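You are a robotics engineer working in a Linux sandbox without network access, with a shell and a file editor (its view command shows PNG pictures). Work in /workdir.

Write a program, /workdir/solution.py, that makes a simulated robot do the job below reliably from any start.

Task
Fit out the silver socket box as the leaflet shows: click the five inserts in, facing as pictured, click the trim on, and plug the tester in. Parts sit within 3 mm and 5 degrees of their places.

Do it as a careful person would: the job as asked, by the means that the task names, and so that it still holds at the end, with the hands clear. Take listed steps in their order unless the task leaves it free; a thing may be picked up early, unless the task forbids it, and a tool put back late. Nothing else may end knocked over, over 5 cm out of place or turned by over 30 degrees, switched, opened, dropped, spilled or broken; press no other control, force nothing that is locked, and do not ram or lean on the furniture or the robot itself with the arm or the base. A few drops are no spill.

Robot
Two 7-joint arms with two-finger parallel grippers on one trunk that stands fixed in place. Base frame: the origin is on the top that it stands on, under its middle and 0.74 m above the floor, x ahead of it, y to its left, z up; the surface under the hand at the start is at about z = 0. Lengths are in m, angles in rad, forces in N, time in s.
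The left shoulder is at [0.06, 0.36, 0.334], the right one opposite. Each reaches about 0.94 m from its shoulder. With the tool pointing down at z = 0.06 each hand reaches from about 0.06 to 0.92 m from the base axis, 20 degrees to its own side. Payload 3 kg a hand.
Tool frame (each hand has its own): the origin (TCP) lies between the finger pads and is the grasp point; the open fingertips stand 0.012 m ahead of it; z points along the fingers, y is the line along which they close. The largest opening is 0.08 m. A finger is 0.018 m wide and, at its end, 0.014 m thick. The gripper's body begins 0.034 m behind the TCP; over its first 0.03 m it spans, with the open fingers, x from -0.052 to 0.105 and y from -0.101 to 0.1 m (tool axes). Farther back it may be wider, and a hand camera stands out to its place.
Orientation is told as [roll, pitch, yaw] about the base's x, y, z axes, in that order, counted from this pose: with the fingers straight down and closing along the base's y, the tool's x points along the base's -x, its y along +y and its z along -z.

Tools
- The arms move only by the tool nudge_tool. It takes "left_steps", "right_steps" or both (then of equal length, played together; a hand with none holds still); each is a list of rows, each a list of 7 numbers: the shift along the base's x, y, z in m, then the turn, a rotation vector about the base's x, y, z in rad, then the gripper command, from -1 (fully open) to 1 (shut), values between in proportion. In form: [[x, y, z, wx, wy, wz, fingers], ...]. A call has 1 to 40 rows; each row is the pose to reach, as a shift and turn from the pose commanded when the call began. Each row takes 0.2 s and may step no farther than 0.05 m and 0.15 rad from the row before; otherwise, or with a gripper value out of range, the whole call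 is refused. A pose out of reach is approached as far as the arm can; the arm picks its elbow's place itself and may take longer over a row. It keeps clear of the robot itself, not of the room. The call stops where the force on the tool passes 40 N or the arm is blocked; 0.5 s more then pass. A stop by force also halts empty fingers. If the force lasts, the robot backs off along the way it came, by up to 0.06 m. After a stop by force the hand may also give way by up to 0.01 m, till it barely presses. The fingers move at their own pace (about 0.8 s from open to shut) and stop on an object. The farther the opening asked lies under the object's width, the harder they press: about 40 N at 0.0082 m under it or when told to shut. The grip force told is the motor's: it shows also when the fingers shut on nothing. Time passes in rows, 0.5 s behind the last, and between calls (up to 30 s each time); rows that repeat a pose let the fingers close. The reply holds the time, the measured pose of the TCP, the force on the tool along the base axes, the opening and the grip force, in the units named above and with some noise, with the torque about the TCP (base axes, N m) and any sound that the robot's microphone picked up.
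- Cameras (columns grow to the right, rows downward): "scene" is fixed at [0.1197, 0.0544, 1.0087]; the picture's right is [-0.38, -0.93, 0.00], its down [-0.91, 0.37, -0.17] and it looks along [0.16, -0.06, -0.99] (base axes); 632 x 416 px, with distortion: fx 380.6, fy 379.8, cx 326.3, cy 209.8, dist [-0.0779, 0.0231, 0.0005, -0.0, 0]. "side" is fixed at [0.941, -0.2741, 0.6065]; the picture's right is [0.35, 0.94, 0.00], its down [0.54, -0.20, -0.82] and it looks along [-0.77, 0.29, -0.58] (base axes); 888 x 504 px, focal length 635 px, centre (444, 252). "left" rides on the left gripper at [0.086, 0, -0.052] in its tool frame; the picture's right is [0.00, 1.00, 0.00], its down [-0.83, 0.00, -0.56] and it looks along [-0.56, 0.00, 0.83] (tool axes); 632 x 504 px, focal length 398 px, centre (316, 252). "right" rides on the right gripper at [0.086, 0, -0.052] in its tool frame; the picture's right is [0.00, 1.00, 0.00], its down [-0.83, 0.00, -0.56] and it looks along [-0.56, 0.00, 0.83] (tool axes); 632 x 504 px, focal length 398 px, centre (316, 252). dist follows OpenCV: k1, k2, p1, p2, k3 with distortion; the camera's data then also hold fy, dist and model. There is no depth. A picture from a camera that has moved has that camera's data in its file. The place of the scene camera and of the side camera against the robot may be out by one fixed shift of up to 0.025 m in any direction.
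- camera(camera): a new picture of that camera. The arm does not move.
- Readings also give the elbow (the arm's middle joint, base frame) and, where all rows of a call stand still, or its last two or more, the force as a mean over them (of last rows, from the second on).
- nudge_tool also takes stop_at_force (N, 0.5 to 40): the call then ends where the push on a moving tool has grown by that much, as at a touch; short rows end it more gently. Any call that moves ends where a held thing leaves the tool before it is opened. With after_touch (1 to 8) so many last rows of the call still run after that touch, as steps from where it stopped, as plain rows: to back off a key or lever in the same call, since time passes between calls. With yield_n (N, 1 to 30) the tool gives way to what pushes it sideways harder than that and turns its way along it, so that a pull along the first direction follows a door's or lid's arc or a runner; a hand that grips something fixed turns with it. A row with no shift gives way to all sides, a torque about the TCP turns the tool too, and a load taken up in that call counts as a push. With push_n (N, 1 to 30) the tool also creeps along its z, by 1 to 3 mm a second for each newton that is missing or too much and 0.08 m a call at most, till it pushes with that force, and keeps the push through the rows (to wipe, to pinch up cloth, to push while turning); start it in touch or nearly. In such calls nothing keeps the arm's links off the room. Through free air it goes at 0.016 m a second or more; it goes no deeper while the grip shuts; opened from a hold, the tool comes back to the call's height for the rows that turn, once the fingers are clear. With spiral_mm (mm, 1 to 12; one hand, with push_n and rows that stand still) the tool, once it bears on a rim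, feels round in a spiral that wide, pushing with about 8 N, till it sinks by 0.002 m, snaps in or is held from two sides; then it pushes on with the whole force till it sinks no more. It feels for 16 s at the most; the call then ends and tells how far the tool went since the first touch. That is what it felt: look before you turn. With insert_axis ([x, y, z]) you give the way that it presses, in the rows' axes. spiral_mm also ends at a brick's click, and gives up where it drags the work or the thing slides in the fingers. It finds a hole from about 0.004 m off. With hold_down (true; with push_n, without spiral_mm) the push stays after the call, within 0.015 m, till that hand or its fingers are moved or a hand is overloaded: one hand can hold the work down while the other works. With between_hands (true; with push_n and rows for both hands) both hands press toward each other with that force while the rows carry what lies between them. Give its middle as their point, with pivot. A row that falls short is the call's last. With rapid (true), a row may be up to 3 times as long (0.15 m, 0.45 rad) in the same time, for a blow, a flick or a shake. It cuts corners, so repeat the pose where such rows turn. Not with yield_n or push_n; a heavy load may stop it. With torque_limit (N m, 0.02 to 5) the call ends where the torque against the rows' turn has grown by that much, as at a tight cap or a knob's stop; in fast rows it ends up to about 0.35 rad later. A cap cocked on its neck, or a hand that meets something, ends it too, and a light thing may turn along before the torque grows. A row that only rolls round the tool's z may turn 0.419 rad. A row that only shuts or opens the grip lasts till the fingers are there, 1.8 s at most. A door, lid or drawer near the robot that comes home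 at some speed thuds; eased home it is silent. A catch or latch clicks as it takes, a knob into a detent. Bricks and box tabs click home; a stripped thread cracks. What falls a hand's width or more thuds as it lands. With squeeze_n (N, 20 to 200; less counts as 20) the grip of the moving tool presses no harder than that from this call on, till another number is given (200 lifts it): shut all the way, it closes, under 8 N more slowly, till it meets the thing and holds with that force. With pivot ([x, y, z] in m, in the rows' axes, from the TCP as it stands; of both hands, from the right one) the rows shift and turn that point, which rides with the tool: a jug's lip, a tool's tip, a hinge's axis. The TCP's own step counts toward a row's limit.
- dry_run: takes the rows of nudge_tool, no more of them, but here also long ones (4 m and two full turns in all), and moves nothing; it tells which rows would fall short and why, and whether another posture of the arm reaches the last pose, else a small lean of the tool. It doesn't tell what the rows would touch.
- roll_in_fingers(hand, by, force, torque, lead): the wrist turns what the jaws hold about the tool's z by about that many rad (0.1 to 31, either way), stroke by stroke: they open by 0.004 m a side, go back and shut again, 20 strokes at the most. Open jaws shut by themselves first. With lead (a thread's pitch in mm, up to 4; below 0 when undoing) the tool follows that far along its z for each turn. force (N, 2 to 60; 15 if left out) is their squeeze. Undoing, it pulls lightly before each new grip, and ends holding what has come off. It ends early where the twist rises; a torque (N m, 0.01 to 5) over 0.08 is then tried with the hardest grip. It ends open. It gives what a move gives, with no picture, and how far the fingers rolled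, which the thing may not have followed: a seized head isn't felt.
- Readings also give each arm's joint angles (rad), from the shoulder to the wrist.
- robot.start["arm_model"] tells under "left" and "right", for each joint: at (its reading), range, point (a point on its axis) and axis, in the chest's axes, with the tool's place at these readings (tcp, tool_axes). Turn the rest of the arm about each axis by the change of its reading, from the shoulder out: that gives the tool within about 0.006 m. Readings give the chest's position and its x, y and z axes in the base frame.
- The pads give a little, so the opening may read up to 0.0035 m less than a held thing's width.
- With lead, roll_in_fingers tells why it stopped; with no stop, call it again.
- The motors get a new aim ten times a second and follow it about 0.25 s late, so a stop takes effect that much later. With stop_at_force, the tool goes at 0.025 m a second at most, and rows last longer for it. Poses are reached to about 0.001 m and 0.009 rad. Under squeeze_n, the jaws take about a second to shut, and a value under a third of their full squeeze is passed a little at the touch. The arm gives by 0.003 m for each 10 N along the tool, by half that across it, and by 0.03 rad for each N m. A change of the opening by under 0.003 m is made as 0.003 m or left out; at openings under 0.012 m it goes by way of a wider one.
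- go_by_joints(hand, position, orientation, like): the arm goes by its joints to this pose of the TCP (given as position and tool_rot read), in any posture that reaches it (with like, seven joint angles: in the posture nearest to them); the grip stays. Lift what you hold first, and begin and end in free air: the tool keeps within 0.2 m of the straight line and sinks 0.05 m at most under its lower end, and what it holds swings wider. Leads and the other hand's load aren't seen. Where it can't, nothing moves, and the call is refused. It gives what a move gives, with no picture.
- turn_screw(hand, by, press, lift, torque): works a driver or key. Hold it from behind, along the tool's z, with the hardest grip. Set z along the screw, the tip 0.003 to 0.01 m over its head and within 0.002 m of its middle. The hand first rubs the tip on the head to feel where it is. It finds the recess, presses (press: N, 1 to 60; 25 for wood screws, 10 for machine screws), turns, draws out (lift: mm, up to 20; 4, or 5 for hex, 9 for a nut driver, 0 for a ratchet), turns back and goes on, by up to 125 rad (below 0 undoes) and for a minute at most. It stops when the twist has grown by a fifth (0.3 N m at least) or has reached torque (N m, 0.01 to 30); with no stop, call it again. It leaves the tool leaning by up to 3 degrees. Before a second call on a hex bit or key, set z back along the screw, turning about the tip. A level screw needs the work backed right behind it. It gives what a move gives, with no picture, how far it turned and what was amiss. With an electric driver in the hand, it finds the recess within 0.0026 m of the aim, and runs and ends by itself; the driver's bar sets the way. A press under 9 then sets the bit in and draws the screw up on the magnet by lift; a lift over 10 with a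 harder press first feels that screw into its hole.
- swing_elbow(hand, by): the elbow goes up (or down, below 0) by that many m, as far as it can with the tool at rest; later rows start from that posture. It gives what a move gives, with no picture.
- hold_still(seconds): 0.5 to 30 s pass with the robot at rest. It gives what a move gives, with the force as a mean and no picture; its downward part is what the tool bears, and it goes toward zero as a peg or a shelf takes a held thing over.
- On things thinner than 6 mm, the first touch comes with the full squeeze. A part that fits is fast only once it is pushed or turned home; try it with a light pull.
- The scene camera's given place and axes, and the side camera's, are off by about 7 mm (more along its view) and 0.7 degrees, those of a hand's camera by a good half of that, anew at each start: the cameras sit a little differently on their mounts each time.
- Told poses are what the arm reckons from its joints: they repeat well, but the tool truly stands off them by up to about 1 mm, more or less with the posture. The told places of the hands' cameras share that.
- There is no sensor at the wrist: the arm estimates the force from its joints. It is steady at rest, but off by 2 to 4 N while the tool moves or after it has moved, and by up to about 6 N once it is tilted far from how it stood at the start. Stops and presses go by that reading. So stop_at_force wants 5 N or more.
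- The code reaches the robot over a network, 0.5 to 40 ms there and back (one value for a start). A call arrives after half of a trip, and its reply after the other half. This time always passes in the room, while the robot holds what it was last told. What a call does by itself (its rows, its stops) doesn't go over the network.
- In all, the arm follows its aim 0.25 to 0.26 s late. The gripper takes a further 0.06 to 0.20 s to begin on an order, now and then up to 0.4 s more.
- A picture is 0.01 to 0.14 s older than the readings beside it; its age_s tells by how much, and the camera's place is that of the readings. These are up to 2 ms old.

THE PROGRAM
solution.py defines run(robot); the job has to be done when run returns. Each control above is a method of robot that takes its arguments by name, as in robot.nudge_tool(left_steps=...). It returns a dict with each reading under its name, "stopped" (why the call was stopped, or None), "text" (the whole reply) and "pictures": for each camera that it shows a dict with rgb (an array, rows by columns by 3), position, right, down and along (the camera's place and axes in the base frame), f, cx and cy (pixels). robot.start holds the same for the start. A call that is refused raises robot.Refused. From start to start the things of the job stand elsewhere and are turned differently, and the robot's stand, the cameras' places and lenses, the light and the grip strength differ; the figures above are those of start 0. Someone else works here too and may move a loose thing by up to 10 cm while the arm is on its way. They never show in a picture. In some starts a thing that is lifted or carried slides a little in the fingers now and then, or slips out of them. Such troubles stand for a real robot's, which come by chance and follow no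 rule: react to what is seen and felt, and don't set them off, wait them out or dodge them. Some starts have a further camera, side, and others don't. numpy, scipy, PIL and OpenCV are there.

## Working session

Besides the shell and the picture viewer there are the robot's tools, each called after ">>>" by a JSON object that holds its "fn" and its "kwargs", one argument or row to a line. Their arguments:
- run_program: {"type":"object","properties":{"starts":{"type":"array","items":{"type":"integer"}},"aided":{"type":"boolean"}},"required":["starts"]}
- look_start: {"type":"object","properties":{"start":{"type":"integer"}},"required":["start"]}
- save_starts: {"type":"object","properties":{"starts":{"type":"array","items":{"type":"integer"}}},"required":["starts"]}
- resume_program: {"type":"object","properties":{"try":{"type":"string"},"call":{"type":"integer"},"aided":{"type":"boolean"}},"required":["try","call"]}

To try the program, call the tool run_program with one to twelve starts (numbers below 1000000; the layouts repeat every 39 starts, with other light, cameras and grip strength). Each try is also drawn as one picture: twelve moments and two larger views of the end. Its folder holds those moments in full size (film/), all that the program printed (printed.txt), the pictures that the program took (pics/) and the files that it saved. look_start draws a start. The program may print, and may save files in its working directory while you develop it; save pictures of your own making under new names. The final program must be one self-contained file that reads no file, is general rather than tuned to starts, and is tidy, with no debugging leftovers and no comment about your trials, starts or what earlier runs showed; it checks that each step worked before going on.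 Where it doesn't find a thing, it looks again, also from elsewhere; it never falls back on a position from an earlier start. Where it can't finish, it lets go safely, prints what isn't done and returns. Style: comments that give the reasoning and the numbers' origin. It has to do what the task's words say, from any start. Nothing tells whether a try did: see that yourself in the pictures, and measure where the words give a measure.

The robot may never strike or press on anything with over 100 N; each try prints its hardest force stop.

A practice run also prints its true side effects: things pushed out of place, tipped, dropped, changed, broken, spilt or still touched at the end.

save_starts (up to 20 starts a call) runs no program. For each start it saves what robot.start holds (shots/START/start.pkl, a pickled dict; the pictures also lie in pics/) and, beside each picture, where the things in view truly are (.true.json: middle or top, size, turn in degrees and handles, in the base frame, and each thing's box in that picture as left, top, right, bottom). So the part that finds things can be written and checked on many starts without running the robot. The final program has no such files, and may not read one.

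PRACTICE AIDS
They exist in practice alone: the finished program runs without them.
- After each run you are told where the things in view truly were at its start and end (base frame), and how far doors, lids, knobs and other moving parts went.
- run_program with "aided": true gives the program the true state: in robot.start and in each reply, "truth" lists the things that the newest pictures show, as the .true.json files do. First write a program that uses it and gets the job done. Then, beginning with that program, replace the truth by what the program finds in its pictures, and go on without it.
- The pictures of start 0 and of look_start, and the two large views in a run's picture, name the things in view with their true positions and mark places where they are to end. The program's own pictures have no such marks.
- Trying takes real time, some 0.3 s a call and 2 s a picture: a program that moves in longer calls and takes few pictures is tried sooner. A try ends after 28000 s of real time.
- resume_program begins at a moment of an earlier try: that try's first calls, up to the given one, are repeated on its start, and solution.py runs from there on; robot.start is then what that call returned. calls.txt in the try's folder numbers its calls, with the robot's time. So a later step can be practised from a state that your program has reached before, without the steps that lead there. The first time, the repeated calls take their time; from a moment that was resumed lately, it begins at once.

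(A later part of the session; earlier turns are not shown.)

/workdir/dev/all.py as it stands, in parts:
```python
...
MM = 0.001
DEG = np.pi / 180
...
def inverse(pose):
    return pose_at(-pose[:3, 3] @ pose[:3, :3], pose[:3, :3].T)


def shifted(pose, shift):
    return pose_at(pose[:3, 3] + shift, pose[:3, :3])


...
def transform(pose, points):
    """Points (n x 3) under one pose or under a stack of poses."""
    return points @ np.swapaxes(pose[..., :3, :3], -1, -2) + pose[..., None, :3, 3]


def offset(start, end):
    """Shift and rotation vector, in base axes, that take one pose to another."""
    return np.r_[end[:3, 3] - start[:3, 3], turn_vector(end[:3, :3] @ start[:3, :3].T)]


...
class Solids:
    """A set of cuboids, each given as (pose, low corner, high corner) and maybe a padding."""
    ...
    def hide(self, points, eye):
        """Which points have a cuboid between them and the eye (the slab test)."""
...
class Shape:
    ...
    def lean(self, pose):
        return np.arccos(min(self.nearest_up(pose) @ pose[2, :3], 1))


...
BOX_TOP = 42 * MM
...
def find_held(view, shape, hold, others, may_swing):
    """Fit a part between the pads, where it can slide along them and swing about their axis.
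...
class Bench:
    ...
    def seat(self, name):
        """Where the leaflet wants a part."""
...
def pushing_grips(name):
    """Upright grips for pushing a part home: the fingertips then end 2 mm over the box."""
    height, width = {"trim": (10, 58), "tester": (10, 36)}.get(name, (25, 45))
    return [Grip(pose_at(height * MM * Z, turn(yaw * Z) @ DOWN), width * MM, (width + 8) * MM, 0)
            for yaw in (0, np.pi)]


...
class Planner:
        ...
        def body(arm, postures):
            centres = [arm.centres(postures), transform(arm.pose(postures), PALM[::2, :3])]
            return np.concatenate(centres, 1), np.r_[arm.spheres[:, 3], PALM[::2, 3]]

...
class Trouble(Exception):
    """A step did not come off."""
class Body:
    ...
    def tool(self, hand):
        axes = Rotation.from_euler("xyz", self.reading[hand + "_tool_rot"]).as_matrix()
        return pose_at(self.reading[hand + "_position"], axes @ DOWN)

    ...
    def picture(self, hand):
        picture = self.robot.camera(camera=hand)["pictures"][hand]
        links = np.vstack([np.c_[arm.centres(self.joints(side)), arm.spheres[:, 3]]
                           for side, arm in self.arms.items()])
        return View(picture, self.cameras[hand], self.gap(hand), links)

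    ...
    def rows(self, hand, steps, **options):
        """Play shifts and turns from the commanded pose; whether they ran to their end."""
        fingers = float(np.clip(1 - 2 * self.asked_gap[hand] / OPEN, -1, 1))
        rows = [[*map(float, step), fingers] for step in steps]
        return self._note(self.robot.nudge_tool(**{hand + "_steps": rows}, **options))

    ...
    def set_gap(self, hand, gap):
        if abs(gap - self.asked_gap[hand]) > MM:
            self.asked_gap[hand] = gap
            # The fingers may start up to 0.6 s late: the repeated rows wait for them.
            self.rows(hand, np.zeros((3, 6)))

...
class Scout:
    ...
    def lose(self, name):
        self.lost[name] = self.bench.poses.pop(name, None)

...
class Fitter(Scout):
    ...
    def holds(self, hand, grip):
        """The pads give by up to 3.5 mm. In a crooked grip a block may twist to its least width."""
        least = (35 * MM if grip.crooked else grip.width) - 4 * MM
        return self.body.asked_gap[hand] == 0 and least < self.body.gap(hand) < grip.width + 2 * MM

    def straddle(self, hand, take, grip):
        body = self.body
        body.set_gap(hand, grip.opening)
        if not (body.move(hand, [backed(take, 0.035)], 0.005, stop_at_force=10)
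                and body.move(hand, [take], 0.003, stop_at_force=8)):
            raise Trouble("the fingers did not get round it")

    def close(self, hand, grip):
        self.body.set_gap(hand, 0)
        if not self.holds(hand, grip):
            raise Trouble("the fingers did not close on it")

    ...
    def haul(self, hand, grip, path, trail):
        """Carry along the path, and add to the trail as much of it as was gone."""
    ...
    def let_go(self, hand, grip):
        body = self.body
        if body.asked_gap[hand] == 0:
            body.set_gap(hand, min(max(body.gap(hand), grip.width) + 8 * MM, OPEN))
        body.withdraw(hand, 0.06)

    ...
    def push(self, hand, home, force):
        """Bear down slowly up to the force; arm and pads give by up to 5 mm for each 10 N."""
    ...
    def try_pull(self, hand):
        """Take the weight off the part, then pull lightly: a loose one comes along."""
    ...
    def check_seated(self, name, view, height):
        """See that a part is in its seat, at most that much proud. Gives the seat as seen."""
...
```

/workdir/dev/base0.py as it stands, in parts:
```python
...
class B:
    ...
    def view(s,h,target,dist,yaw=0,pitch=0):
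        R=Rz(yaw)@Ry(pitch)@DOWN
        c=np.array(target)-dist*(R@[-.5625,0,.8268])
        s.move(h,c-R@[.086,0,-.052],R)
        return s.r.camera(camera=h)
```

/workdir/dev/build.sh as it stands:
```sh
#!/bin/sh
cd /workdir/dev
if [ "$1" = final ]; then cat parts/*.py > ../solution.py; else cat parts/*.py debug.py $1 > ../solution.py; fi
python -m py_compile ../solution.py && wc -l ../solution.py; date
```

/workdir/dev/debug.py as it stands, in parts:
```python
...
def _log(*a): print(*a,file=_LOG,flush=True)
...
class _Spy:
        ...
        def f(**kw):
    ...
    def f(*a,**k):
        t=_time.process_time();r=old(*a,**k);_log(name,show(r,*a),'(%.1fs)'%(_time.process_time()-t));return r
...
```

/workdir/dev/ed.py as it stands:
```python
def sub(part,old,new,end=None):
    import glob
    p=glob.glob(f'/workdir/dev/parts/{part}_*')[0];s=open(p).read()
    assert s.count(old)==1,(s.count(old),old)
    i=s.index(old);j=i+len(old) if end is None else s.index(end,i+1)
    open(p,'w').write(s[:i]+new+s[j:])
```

View /workdir/v/a.png

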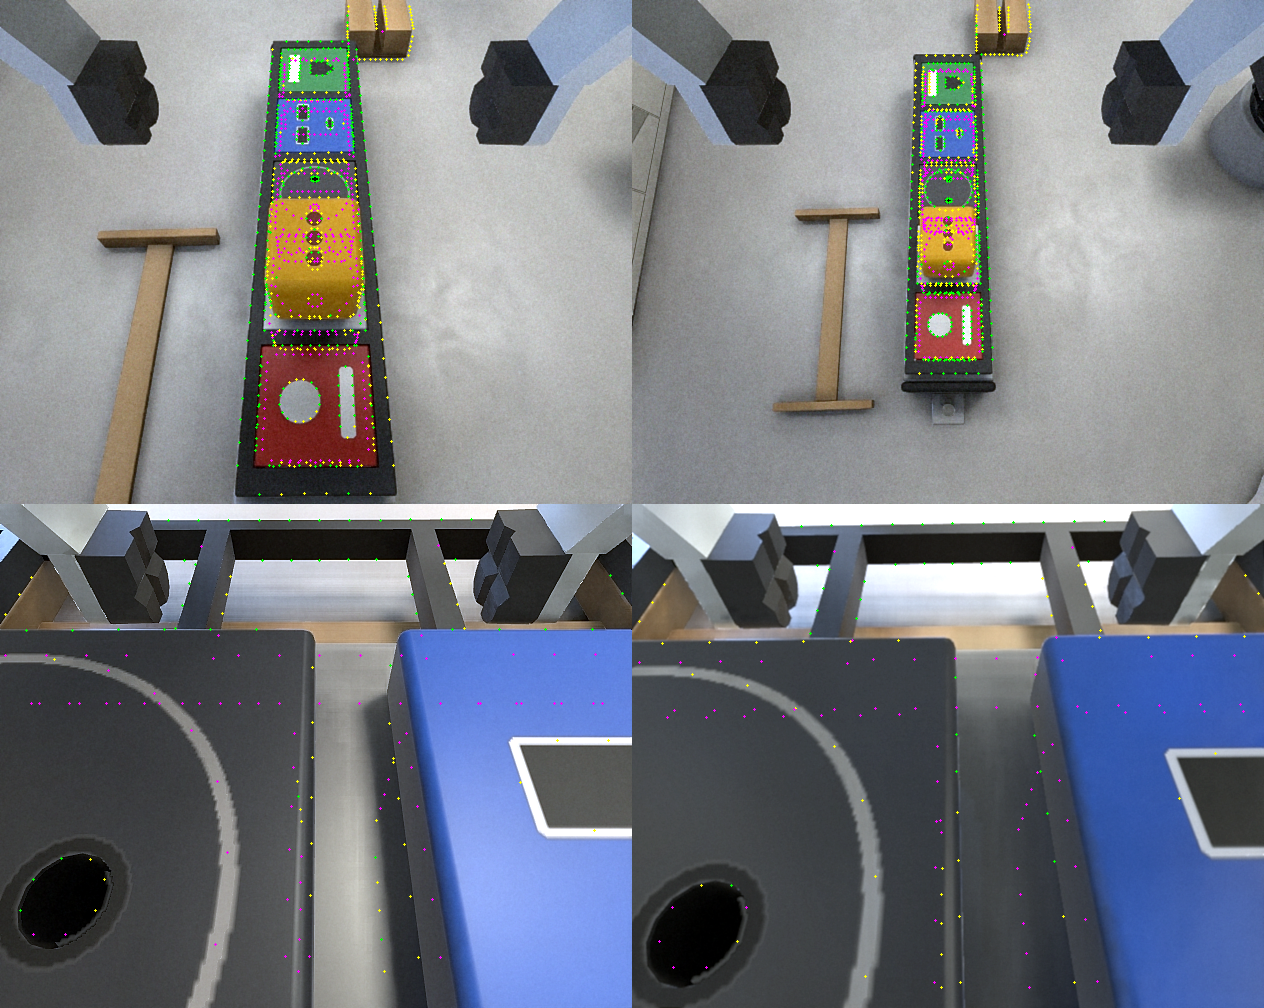

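```bash
cd /workdir/dev; cat mkres.py; cat > e.py <<'EOF'
from ed import sub
sub('g','''        if Solids(others).hide(transform(pose, shape.patches''','''        may_swing = self.holds(hand, grip) or shape.lean(pose) > 3 * DEG
        fit = find_held(view, shape, grip.hold, others, may_swing)
        if fit.score > 0.35:
            return grip._replace(hold=inverse(fit.pose) @ view.tool), view
        if Solids(others).hide(transform(pose, shape.patches["point"]), view.eye).mean() > 0.4:
            return grip, view       # something stands between it and the camera
        raise Trouble("it cannot be made out between the fingers")

''',end='    def haul(')
sub('f','''    def withdraw(self''','''    def rock(self, hand):
        """Tilt a part to and fro by up to 3 degrees while bearing down, to free it if it is cocked.

        The tool turns about the line between its pads, moved down to the seat's mouth."""
        share = np.linspace(0.05, 1, 20)
        tilts = 3 * DEG * np.sin(np.pi * share) * np.sin(6 * np.pi * share)
        steps = np.c_[np.outer(-5 * MM * np.sqrt(share), Z), np.outer(tilts, self.tool(hand)[:3, 1])]
        self.rows(hand, steps, pivot=[0, 0, float(BOX_TOP - self.tool(hand)[2, 3])])

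    def withdraw(self''')
EOF
python e.py; cat > sn1.py <<'EOF'
def snippet(f):
    b=f.body;name='tester';hand='right';seat=f.bench.seat(name)
    grip=min(pushing_grips(name),key=lambda g:np.linalg.norm(offset(b.tool(hand),seat@g.hold)))
    home=f.check_seated(name,b.picture(hand),.018)@grip.hold
    f.straddle(hand,shifted(home,(f.bench.poses[name][2,3]-seat[2,3])*Z),grip);f.close(hand,grip)
    f.push(hand,home,31);_log('ROCK');b.rock(hand);f.push(hand,home,36);f.let_go(hand,grip);b.set_gap(hand,.08)
    f.check_seated(name,b.picture(hand),.018)
EOF
python mkres.py 041_start135 296 sn1.py; sh build.sh res.py
```

```text
# mkres.py run camcall snippet.py -> res.py (restores the state stored at that camera call, then runs snippet(f))
import sys,glob,pickle,base64
d=glob.glob(f'/workdir/runs/{sys.argv[1]}*')[0];L=pickle.load(open(d+'/views.pkl','rb'));n=int(sys.argv[2])
L=[l for l in L if l[0]<=n];cams={l[1]:(l[4].tolist(),l[5].tolist()) for l in L};l=L[-1]
st=dict(cams=cams,poses={k:v.tolist() for k,v in l[6].items()},leaf=l[7].tolist(),rest=l[8].tolist(),fitted=l[9])
open('/workdir/dev/res.py','w').write(f'''
_ST={st!r}
{open(sys.argv[3]).read()}
def _run(robot):
    f=Fitter(robot)
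    for h,(m,g) in _ST['cams'].items(): f.body.cameras[h].mount=np.array(m);f.body.cameras[h].grey=np.array(g,np.float32)
    f.bench.poses={{k:np.array(v) for k,v in _ST['poses'].items()}};f.bench.leaflet=np.array(_ST['leaf']);f.bench.rest=np.array(_ST['rest']);f.fitted=_ST['fitted']
    for h in HANDS: f.body.asked_gap[h]=f.body.gap(h)
    snippet(f)
''')
2272 ../solution.py
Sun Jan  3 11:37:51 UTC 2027
```

>>> {"fn": "resume_program", "kwargs": {
  "try": "041_start135",
  "call": 296
}}

```text
start 135: the program ran to its end; ended at 650 s after 15 calls; force stops 1, the hardest at 41 N; side effects: none; picture: runs/042_start135/film.png
truly, at the start (base frame, m): red breaker insert middle [0.226, -0.278, 0.019], turned -124.0 degrees; white socket insert middle [0.107, 0.116, 0.019], turned -76.0 degrees; black socket insert middle [0.411, -0.131, 0.019], turned -3.0 degrees; blue charger insert middle [0.219, 0.325, 0.019], turned 57.0 degrees; green network insert middle [0.333, 0.426, 0.019], turned 93.0 degrees; black trim frame middle [0.394, 0.153, 0.016], turned -88.0 degrees; yellow socket tester middle [0.16, -0.098, 0.018], turned -108.0 degrees; socket box leaflet middle [0.661, 0.025, 0.133], turned -85.0 degrees; trim rest middle [0.394, 0.153, 0.006], turned -88.0 degrees; tester stand middle [0.245, -0.145, 0.013], turned -90.0 degrees
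truly, at the end (base frame, m): red breaker insert middle [0.3, 0.179, 0.031], turned -90.0 degrees; white socket insert middle [0.3, 0.127, 0.031], turned -90.0 degrees; black socket insert middle [0.3, 0.075, 0.031], turned -90.0 degrees; blue charger insert middle [0.3, 0.023, 0.031], turned -90.0 degrees; green network insert middle [0.3, -0.029, 0.031], turned -90.0 degrees; black trim frame middle [0.3, 0.075, 0.046], turned -90.0 degrees; yellow socket tester middle [0.3, 0.127, 0.059], turned 90.0 degrees; trim rest middle [0.394, 0.153, 0.006], turned -88.0 degrees; tester stand middle [0.245, -0.145, 0.013], turned -90.0 degrees; socket box leaflet middle [0.661, 0.025, 0.133], turned -85.0 degrees
```

```bash
cd /workdir/runs; cat $(ls -d 042*)/log.txt | sed 's/stopped in row \([0-9]*\) ([a-z]* hand): the force on the tool changed.*tool got/TOUCH r\1/; s/  */ /g' | cut -c1-200
```

```text
 #1 camera right
box_in [ 0.2 0.7 0.7 -0. -0. 0.1] (0.0s)
refit tester 0.97 [299.5 127.9 74. -0.3 -1.6 -89.8] d[ 0.1 0.9 5.5 -1.6 0.3 -0. ] (0.1s)
refit tester 0.97 [299.5 127.9 74. -0.3 -1.6 -89.8] d[ 0.1 0.9 -0.2 -1.6 0.3 -0. ] (0.1s)
find_seated tester 0.96 [299.6 127.2 72.8 -0. -0. -89.7] d[ 0.1 0.3 4.3 -0. 0. 0. ] (0.2s)
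 #2 t623 nudge r [299.4 126.9 144.4] [ 0.2 0.2 -89.8] F [1. 0.5 1.2] gap 44.0 
 #3 t624 nudge r [299.6 127.8 118.4] [ -0.2 -0.2 -89.8] F [ 0.5 0.9 -0.3] gap 44.0 
 #4 t627 nudge r [299.4 127.3 83. ] [ -0.2 -0.2 -89.8] F [2.1 1.4 0.5] gap 44.0 
 #5 t629 nudge r [299.3 127.3 83.1] [ -0.1 -0.2 -89.4] F [2. 0.1 0.3] gap 36.0 
 #6 t634 nudge r [299.3 127.5 82.5] [ -0.1 -0.1 -89.5] F [ 2.6 -0.2 1.8] gap 36.0 TOUCH r22 
ROCK
 #7 t638 nudge r [299.4 127. 80.9] [ -0.2 -0.3 -89.7] F [-1.6 -3.4 8.6] gap 36.0 
 #8 t644 nudge r [298.9 127. 78. ] [ 0.1 0.1 -89.7] F [ 1.1 -1. 1. ] gap 36.0 stopped in row 26 (right hand): the force on the tool passed its limit at 41 N (the readings are from after the stop); the
 #9 t645 nudge r [298.9 127. 77.9] [ 0.1 0.1 -89.7] F [ 1.8 -0.2 0.9] gap 44.0 
 #10 t648 nudge r [298.9 126.4 137.3] [ 0.2 0.1 -89.7] F [1.1 0.5 0.5] gap 44.0 
 #11 t650 nudge r [298.9 126.4 137.4] [ 0.2 0.1 -89.7] F [1.2 0.3 0.2] gap 80.0 
 #12 camera right
box_in [ 0.2 0.6 0.9 -0. 0. 0.1] (0.0s)
refit tester 0.97 [299.5 127.5 68.9 -0.1 -0.6 -89.6] d[ 0.1 0.5 0.4 -0.6 0.1 0.1] (0.1s)
refit tester 0.97 [299.5 127.5 69. -0.1 -0.6 -89.6] d[-0. 0.3 -3.8 -0.6 0.1 0.1] (0.1s)
find_seated tester 0.97 [299.6 127.3 68.6 -0. -0. -89.7] d[ 0.1 0.3 0.1 -0. 0. 0. ] (0.2s)
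```

```bash
cd /workdir/dev; cat > e.py <<'EOF'
from ed import sub
sub('g','''            # Push fits take up to 25 N, and''','''            # Push fits take up to 25 N, and the reading may be 4 N off.
            self.push(hand, home, 31)
            if body.clicks == clicks:
                if name == "tester":
                    body.rock(hand)
                self.push(hand, home, 36)
            if body.clicks == clicks:
                self.try_pull(hand)
                self.push(hand, home, 36)
''',end='        except Trouble:\n            self.lose(name)\n            raise\n        finally:\n            self.let_go(hand, grip)\n        distance')
sub('f','''"""Tilt a part to and fro by up to 3 degrees while bearing down, to free it if it is cocked.

        The tool turns about the line between its pads, moved down to the seat's mouth."""''','''"""Tilt a plug to and fro about its pins while bearing down; cocked by 2 degrees it jams."""''')
sub('f','''        steps = np.c_[np.outer(-5 * MM * np.sqrt(share), Z), np.outer(tilts, self.tool(hand)[:3, 1])]
        self.rows(hand, steps, pivot=[0, 0, float(BOX_TOP - self.tool(hand)[2, 3])])''','''        steps = np.c_[np.outer(-5 * MM * np.sqrt(share), Z), np.outer(tilts, tool[:3, 1])]
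        self.rows(hand, steps, pivot=[0, 0, float(BOX_TOP - tool[2, 3])])''')
sub('f','''        share = np.linspace(0.05, 1, 20)
        tilts''','''        tool, share = self.tool(hand), np.linspace(0.05, 1, 20)
        tilts''')
EOF
python e.py; sh build.sh; awk 'length>100' parts/*.py; cd ../runs; for d in 03[2-9]_* 04[01]_*; do awk -v d=$d '/=====/{n=$2} /limit at/{match($0,/limit at [0-9]+/);a=substr($0,RSTART+9,RLENGTH-9);match($0,/in row [0-9]+/);r=substr($0,RSTART,RLENGTH);print a,d,n,$1,r,($0~/HEARD/?"snap":"")}' $d/log.txt 2>/dev/null; done | sort -n | tail -40; grep -c HEARD 03[2-9]_*/log.txt 04[01]_*/log.txt | awk -F: '{s+=$2}END{print s}'
```

```text
2255 ../solution.py
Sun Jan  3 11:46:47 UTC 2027
40 039_start52 trim #472 in row 21 
40 039_start52 trim #473 in row 17 
40 039_start52 trim #490 in row 22 
40 039_start52 trim #507 in row 18 
40 039_start52 trim #524 in row 20 
40 040_start117 white #139 in row 12 
40 040_start117 white #148 in row 12 
40 040_start117 white #158 in row 1 
40 040_start117 white #96 in row 1 
41 040_start121 red #57 in row 31 snap
42 039_start52 trim #601 in row 25 
42 040_start117 white #168 in row 1 
43 039_start47 blue #334 in row 2 
43 040_start117 white #157 in row 12 
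44 039_start47 trim #561 in row 25 
47 039_start60 blue #235 in row 4 
48 039_start52 trim #541 in row 23 
54 040_start117 white #112 in row 12 
54 041_start134 red #56 in row 8 snap
55 039_start47 trim #556 in row 19 
63 040_start117 white #170 in row 17 
63 040_start117 white #95 in row 1 
82 037_start24 black #268  
461
```

```bash
cd /workdir/dev; cat > e.py <<'EOF'
from ed import sub
sub('e','''the fingertips then end 2 mm over the box."""
    height, width = {"trim": (10, 58), "tester": (10, 36)}.get(name, (25, 45))''','''the fingertips then end 3 mm over the box."""
    height, width = {"trim": (11, 58), "tester": (10, 36)}.get(name, (26, 45))''')
EOF
python e.py; sh build.sh; cp -r parts parts_v6
```

```text
2255 ../solution.py
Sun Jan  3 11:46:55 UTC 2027
```

>>> {"fn": "run_program", "kwargs": {
  "starts": [137,138,139,140,141,142,143,144,3900,3901,3902,3903]
}}

```text
start 137: the program ran to its end; ended at 531 s after 267 calls; force stops 0; side effects: none; picture: runs/043_start137/film.png
truly, at the start (base frame, m): red breaker insert middle [0.111, -0.195, 0.019], turned 121.0 degrees; white socket insert middle [0.079, 0.121, 0.019], turned 135.0 degrees; black socket insert middle [0.332, -0.269, 0.019], turned -82.0 degrees; blue charger insert middle [0.248, 0.142, 0.019], turned -70.0 degrees; green network insert middle [0.302, 0.214, 0.019], turned -98.0 degrees; black trim frame middle [0.399, 0.01, 0.016], turned -81.0 degrees; yellow socket tester middle [0.261, -0.46, 0.018], turned 167.0 degrees; socket box leaflet middle [0.569, 0.057, 0.133], turned -88.0 degrees; trim rest middle [0.399, 0.01, 0.006], turned -81.0 degrees; tester stand middle [0.245, -0.245, 0.013], turned -90.0 degrees
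truly, at the end (base frame, m): red breaker insert middle [0.3, 0.079, 0.031], turned -90.0 degrees; white socket insert middle [0.3, 0.027, 0.031], turned 90.0 degrees; black socket insert middle [0.3, -0.025, 0.031], turned -90.0 degrees; blue charger insert middle [0.3, -0.077, 0.031], turned -90.0 degrees; green network insert middle [0.3, -0.129, 0.031], turned -90.0 degrees; black trim frame middle [0.3, -0.025, 0.046], turned -90.0 degrees; yellow socket tester middle [0.3, 0.027, 0.059], turned -90.0 degrees
All parts are fitted.

start 138: the program ran to its end; ended at 529 s after 270 calls; force stops 0; side effects: none; picture: runs/043_start138/film.png
truly, at the start (base frame, m): red breaker insert middle [0.182, -0.017, 0.019], turned -20.0 degrees; white socket insert middle [0.209, 0.454, 0.019], turned 46.0 degrees; black socket insert middle [0.441, -0.143, 0.019], turned -152.0 degrees; blue charger insert middle [0.299, 0.349, 0.019], turned -170.0 degrees; green network insert middle [0.386, 0.273, 0.019], turned 86.0 degrees; black trim frame middle [0.359, 0.026, 0.016], turned -87.0 degrees; yellow socket tester middle [0.337, -0.24, 0.018], turned -31.0 degrees; socket box leaflet middle [0.622, 0.031, 0.133], turned -85.0 degrees; trim rest middle [0.359, 0.026, 0.006], turned -87.0 degrees; tester stand middle [0.195, -0.195, 0.013], turned -90.0 degrees
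truly, at the end (base frame, m): red breaker insert middle [0.25, 0.129, 0.031], turned -90.0 degrees; white socket insert middle [0.25, 0.077, 0.031], turned -90.0 degrees; black socket insert middle [0.25, 0.025, 0.031], turned -90.0 degrees; blue charger insert middle [0.25, -0.027, 0.031], turned -90.0 degrees; green network insert middle [0.25, -0.079, 0.031], turned -90.0 degrees; black trim frame middle [0.25, 0.025, 0.046], turned -90.0 degrees; yellow socket tester middle [0.25, 0.077, 0.059], turned -90.0 degrees
All parts are fitted.

start 139: the program ran to its end; ended at 693 s after 327 calls; force stops 0; side effects: none; picture: runs/043_start139/film.png
truly, at the start (base frame, m): red breaker insert middle [0.147, -0.071, 0.019], turned 90.0 degrees; white socket insert middle [0.138, 0.038, 0.019], turned -51.0 degrees; black socket insert middle [0.471, -0.212, 0.019], turned -40.0 degrees; blue charger insert middle [0.161, 0.153, 0.019], turned 145.0 degrees; green network insert middle [0.396, 0.306, 0.019], turned -61.0 degrees; black trim frame middle [0.393, 0.084, 0.016], turned -98.0 degrees; yellow socket tester middle [0.245, 0.027, 0.018], turned -21.0 degrees; socket box leaflet middle [0.668, 0.18, 0.133], turned -97.0 degrees; trim rest middle [0.393, 0.084, 0.006], turned -98.0 degrees; keypad lock leaflet middle [0.95, -0.075, 0.133], turned 90.0 degrees
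truly, at the end (base frame, m): red breaker insert middle [0.3, 0.229, 0.031], turned -90.0 degrees; white socket insert middle [0.3, 0.177, 0.031], turned -90.0 degrees; black socket insert middle [0.3, 0.125, 0.031], turned -90.0 degrees; blue charger insert middle [0.3, 0.073, 0.031], turned -90.0 degrees; green network insert middle [0.3, 0.021, 0.031], turned -90.0 degrees; black trim frame middle [0.3, 0.125, 0.046], turned -90.0 degrees; yellow socket tester middle [0.3, 0.177, 0.059], turned -90.0 degrees
white insert: it left the fingers
black insert: it left the fingers
All parts are fitted.

start 140: the program ran to its end; ended at 564 s after 282 calls; force stops 0; side effects: none; picture: runs/043_start140/film.png
truly, at the start (base frame, m): red breaker insert middle [0.187, 0.009, 0.019], turned 133.0 degrees; white socket insert middle [0.088, 0.107, 0.019], turned -124.0 degrees; black socket insert middle [0.362, -0.243, 0.019], turned 154.0 degrees; blue charger insert middle [0.211, 0.337, 0.019], turned -101.0 degrees; green network insert middle [0.13, 0.212, 0.019], turned 13.0 degrees; black trim frame middle [0.363, 0.029, 0.016], turned -87.0 degrees; yellow socket tester middle [0.457, 0.019, 0.018], turned -54.0 degrees; socket box leaflet middle [0.606, -0.025, 0.133], turned -92.0 degrees; trim rest middle [0.363, 0.029, 0.006], turned -87.0 degrees; keypad lock leaflet middle [0.9, -0.175, 0.133], turned 90.0 degrees
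truly, at the end (base frame, m): red breaker insert middle [0.25, 0.129, 0.031], turned -90.0 degrees; white socket insert middle [0.25, 0.077, 0.031], turned -90.0 degrees; black socket insert middle [0.25, 0.025, 0.031], turned 90.0 degrees; blue charger insert middle [0.25, -0.027, 0.031], turned -90.0 degrees; green network insert middle [0.25, -0.079, 0.031], turned -90.0 degrees; black trim frame middle [0.25, 0.025, 0.046], turned -90.0 degrees; yellow socket tester middle [0.25, 0.077, 0.059], turned -90.0 degrees
green insert: no way to carry it
All parts are fitted.

start 141: the program ran to its end; ended at 642 s after 305 calls; force stops 0; side effects: none; picture: runs/043_start141/film.png
truly, at the start (base frame, m): red breaker insert middle [0.322, -0.312, 0.019], turned 90.0 degrees; white socket insert middle [0.204, 0.005, 0.019], turned 9.0 degrees; black socket insert middle [0.416, -0.399, 0.019], turned -177.0 degrees; blue charger insert middle [0.378, 0.236, 0.019], turned 2.0 degrees; green network insert middle [0.188, 0.259, 0.019], turned -26.0 degrees; black trim frame middle [0.384, -0.134, 0.016], turned -87.0 degrees; yellow socket tester middle [0.234, -0.124, 0.018], turned -166.0 degrees; socket box leaflet middle [0.682, 0.059, 0.133], turned -87.0 degrees; tester stand middle [0.245, -0.245, 0.013], turned -90.0 degrees; trim rest middle [0.384, -0.134, 0.006], turned -87.0 degrees
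truly, at the end (base frame, m): red breaker insert middle [0.3, 0.079, 0.031], turned -90.0 degrees; white socket insert middle [0.3, 0.027, 0.031], turned 90.0 degrees; black socket insert middle [0.3, -0.025, 0.031], turned -90.0 degrees; blue charger insert middle [0.3, -0.077, 0.031], turned -90.0 degrees; green network insert middle [0.3, -0.129, 0.031], turned -90.0 degrees; black trim frame middle [0.3, -0.025, 0.046], turned -90.0 degrees; yellow socket tester middle [0.3, 0.027, 0.059], turned -90.0 degrees
red insert: it left the fingers
green insert: it left the fingers
green insert: no way to carry it
All parts are fitted.

start 142: the program ran to its end; ended at 577 s after 278 calls; force stops 0; side effects: none; picture: runs/043_start142/film.png
truly, at the start (base frame, m): red breaker insert middle [0.129, -0.1, 0.019], turned 104.0 degrees; white socket insert middle [0.367, 0.384, 0.019], turned 125.0 degrees; black socket insert middle [0.483, -0.157, 0.019], turned -83.0 degrees; blue charger insert middle [0.457, 0.423, 0.019], turned 159.0 degrees; green network insert middle [0.181, 0.197, 0.019], turned -109.0 degrees; black trim frame middle [0.396, 0.179, 0.016], turned -86.0 degrees; yellow socket tester middle [0.203, 0.037, 0.018], turned 97.0 degrees; socket box leaflet middle [0.635, 0.226, 0.133], turned -94.0 degrees; trim rest middle [0.396, 0.179, 0.006], turned -86.0 degrees
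truly, at the end (base frame, m): red breaker insert middle [0.3, 0.279, 0.031], turned -90.0 degrees; white socket insert middle [0.3, 0.227, 0.031], turned 90.0 degrees; black socket insert middle [0.3, 0.175, 0.031], turned -90.0 degrees; blue charger insert middle [0.3, 0.123, 0.031], turned -90.0 degrees; green network insert middle [0.3, 0.071, 0.031], turned -90.0 degrees; black trim frame middle [0.3, 0.175, 0.046], turned -90.0 degrees; yellow socket tester middle [0.3, 0.227, 0.059], turned -90.0 degrees
All parts are fitted.

start 143: the program ran to its end; ended at 527 s after 263 calls; force stops 0; side effects: none; picture: runs/043_start143/film.png
truly, at the start (base frame, m): red breaker insert middle [0.161, -0.232, 0.019], turned 29.0 degrees; white socket insert middle [0.144, 0.102, 0.019], turned 59.0 degrees; black socket insert middle [0.356, -0.176, 0.019], turned -136.0 degrees; blue charger insert middle [0.451, 0.332, 0.019], turned -160.0 degrees; green network insert middle [0.222, 0.27, 0.019], turned -133.0 degrees; black trim frame middle [0.439, 0.012, 0.016], turned -99.0 degrees; yellow socket tester middle [0.241, -0.331, 0.018], turned 137.0 degrees; socket box leaflet middle [0.647, 0.003, 0.133], turned -87.0 degrees; trim rest middle [0.439, 0.012, 0.006], turned -99.0 degrees
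truly, at the end (base frame, m): red breaker insert middle [0.3, 0.179, 0.031], turned -90.0 degrees; white socket insert middle [0.3, 0.127, 0.031], turned 90.0 degrees; black socket insert middle [0.3, 0.075, 0.031], turned -90.0 degrees; blue charger insert middle [0.3, 0.023, 0.031], turned -90.0 degrees; green network insert middle [0.3, -0.029, 0.031], turned -90.0 degrees; black trim frame middle [0.3, 0.075, 0.046], turned -90.0 degrees; yellow socket tester middle [0.3, 0.127, 0.059], turned -90.0 degrees
All parts are fitted.

start 144: the program ran to its end; ended at 566 s after 278 calls; force stops 0; side effects: none; picture: runs/043_start144/film.png
truly, at the start (base frame, m): red breaker insert middle [0.204, -0.039, 0.019], turned -141.0 degrees; white socket insert middle [0.147, -0.2, 0.019], turned -5.0 degrees; black socket insert middle [0.353, -0.431, 0.019], turned 19.0 degrees; blue charger insert middle [0.491, 0.16, 0.019], turned -87.0 degrees; green network insert middle [0.231, 0.239, 0.019], turned 168.0 degrees; black trim frame middle [0.44, -0.169, 0.016], turned -80.0 degrees; yellow socket tester middle [0.25, -0.296, 0.026], turned -31.0 degrees; socket box leaflet middle [0.646, -0.124, 0.133], turned -99.0 degrees; trim rest middle [0.44, -0.169, 0.006], turned -80.0 degrees; tester stand middle [0.245, -0.345, 0.013], turned -90.0 degrees
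truly, at the end (base frame, m): red breaker insert middle [0.3, -0.021, 0.031], turned -90.0 degrees; white socket insert middle [0.3, -0.073, 0.031], turned -90.0 degrees; black socket insert middle [0.3, -0.125, 0.031], turned 90.0 degrees; blue charger insert middle [0.3, -0.177, 0.031], turned -90.0 degrees; green network insert middle [0.3, -0.229, 0.031], turned -90.0 degrees; black trim frame middle [0.3, -0.125, 0.046], turned -90.0 degrees; yellow socket tester middle [0.3, -0.073, 0.059], turned 90.0 degrees; tester stand middle [0.245, -0.345, 0.013], turned -90.0 degrees
All parts are fitted.

start 3900: the program ran to its end; ended at 544 s after 268 calls; force stops 0; side effects: none; picture: runs/043_start3900/film.png
truly, at the start (base frame, m): red breaker insert middle [0.469, -0.241, 0.019], turned 168.0 degrees; white socket insert middle [0.182, -0.081, 0.019], turned -116.0 degrees; black socket insert middle [0.294, -0.332, 0.019], turned 103.0 degrees; blue charger insert middle [0.397, 0.262, 0.019], turned -123.0 degrees; green network insert middle [0.236, 0.214, 0.019], turned -163.0 degrees; black trim frame middle [0.399, -0.055, 0.016], turned -93.0 degrees; yellow socket tester middle [0.187, 0.076, 0.018], turned 76.0 degrees; socket box leaflet middle [0.631, 0.033, 0.133], turned -104.0 degrees
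truly, at the end (base frame, m): red breaker insert middle [0.3, 0.079, 0.031], turned -90.0 degrees; white socket insert middle [0.3, 0.027, 0.031], turned -90.0 degrees; black socket insert middle [0.3, -0.025, 0.031], turned 90.0 degrees; blue charger insert middle [0.3, -0.077, 0.031], turned -90.0 degrees; green network insert middle [0.3, -0.129, 0.031], turned -90.0 degrees; black trim frame middle [0.3, -0.025, 0.046], turned -90.0 degrees; yellow socket tester middle [0.3, 0.027, 0.059], turned -90.0 degrees
All parts are fitted.

start 3901: the program ran to its end; ended at 574 s after 292 calls; force stops 0; side effects: none; picture: runs/043_start3901/film.png
truly, at the start (base frame, m): red breaker insert middle [0.217, 0.018, 0.019], turned -131.0 degrees; white socket insert middle [0.494, 0.037, 0.019], turned 27.0 degrees; black socket insert middle [0.131, -0.037, 0.019], turned 167.0 degrees; blue charger insert middle [0.397, 0.332, 0.019], turned 81.0 degrees; green network insert middle [0.216, 0.254, 0.019], turned -141.0 degrees; black trim frame middle [0.398, 0.101, 0.016], turned -98.0 degrees; yellow socket tester middle [0.421, -0.231, 0.018], turned 12.0 degrees; socket box leaflet middle [0.654, 0.149, 0.133], turned -89.0 degrees; trim rest middle [0.398, 0.101, 0.006], turned -98.0 degrees; tester stand middle [0.245, -0.145, 0.013], turned -90.0 degrees
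truly, at the end (base frame, m): red breaker insert middle [0.3, 0.179, 0.031], turned -90.0 degrees; white socket insert middle [0.3, 0.127, 0.031], turned 90.0 degrees; black socket insert middle [0.3, 0.075, 0.031], turned 90.0 degrees; blue charger insert middle [0.3, 0.023, 0.031], turned -90.0 degrees; green network insert middle [0.3, -0.029, 0.031], turned -90.0 degrees; black trim frame middle [0.3, 0.075, 0.046], turned -90.0 degrees; yellow socket tester middle [0.3, 0.127, 0.059], turned -90.0 degrees
red insert: it left the fingers
green insert: it left the fingers
All parts are fitted.

start 3902: the program ran to its end; ended at 503 s after 261 calls; force stops 0; side effects: none; picture: runs/043_start3902/film.png
truly, at the start (base frame, m): red breaker insert middle [0.306, -0.323, 0.019], turned 23.0 degrees; white socket insert middle [0.408, 0.28, 0.019], turned 74.0 degrees; black socket insert middle [0.111, -0.002, 0.019], turned -132.0 degrees; blue charger insert middle [0.194, 0.009, 0.019], turned -4.0 degrees; green network insert middle [0.226, 0.243, 0.019], turned -17.0 degrees; black trim frame middle [0.379, -0.007, 0.016], turned -89.0 degrees; yellow socket tester middle [0.322, -0.198, 0.018], turned -122.0 degrees; socket box leaflet middle [0.601, -0.079, 0.133], turned -95.0 degrees; trim rest middle [0.379, -0.007, 0.006], turned -89.0 degrees
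truly, at the end (base frame, m): red breaker insert middle [0.25, 0.129, 0.031], turned -90.0 degrees; white socket insert middle [0.25, 0.077, 0.031], turned 90.0 degrees; black socket insert middle [0.25, 0.025, 0.031], turned -90.0 degrees; blue charger insert middle [0.25, -0.027, 0.031], turned -90.0 degrees; green network insert middle [0.25, -0.079, 0.031], turned -90.0 degrees; black trim frame middle [0.25, 0.025, 0.046], turned -90.0 degrees; yellow socket tester middle [0.25, 0.077, 0.059], turned -90.0 degrees
All parts are fitted.

start 3903: the program ran to its end; ended at 514 s after 253 calls; force stops 0; side effects: none; picture: runs/043_start3903/film.png
truly, at the start (base frame, m): red breaker insert middle [0.167, -0.181, 0.019], turned -122.0 degrees; white socket insert middle [0.275, 0.291, 0.019], turned -7.0 degrees; black socket insert middle [0.044, -0.188, 0.019], turned -103.0 degrees; blue charger insert middle [0.199, 0.037, 0.019], turned -119.0 degrees; green network insert middle [0.472, 0.181, 0.019], turned 120.0 degrees; black trim frame middle [0.389, 0.026, 0.016], turned -88.0 degrees; yellow socket tester middle [0.491, -0.031, 0.018], turned -38.0 degrees; socket box leaflet middle [0.65, 0.047, 0.133], turned -87.0 degrees; trim rest middle [0.389, 0.026, 0.006], turned -88.0 degrees; tester stand middle [0.245, -0.245, 0.013], turned -90.0 degrees
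truly, at the end (base frame, m): red breaker insert middle [0.3, 0.079, 0.031], turned -90.0 degrees; white socket insert middle [0.3, 0.027, 0.031], turned -90.0 degrees; black socket insert middle [0.3, -0.025, 0.031], turned -90.0 degrees; blue charger insert middle [0.3, -0.077, 0.031], turned -90.0 degrees; green network insert middle [0.3, -0.129, 0.031], turned -90.0 degrees; black trim frame middle [0.3, -0.025, 0.046], turned -90.0 degrees; yellow socket tester middle [0.3, 0.027, 0.059], turned -90.0 degrees
All parts are fitted.
```

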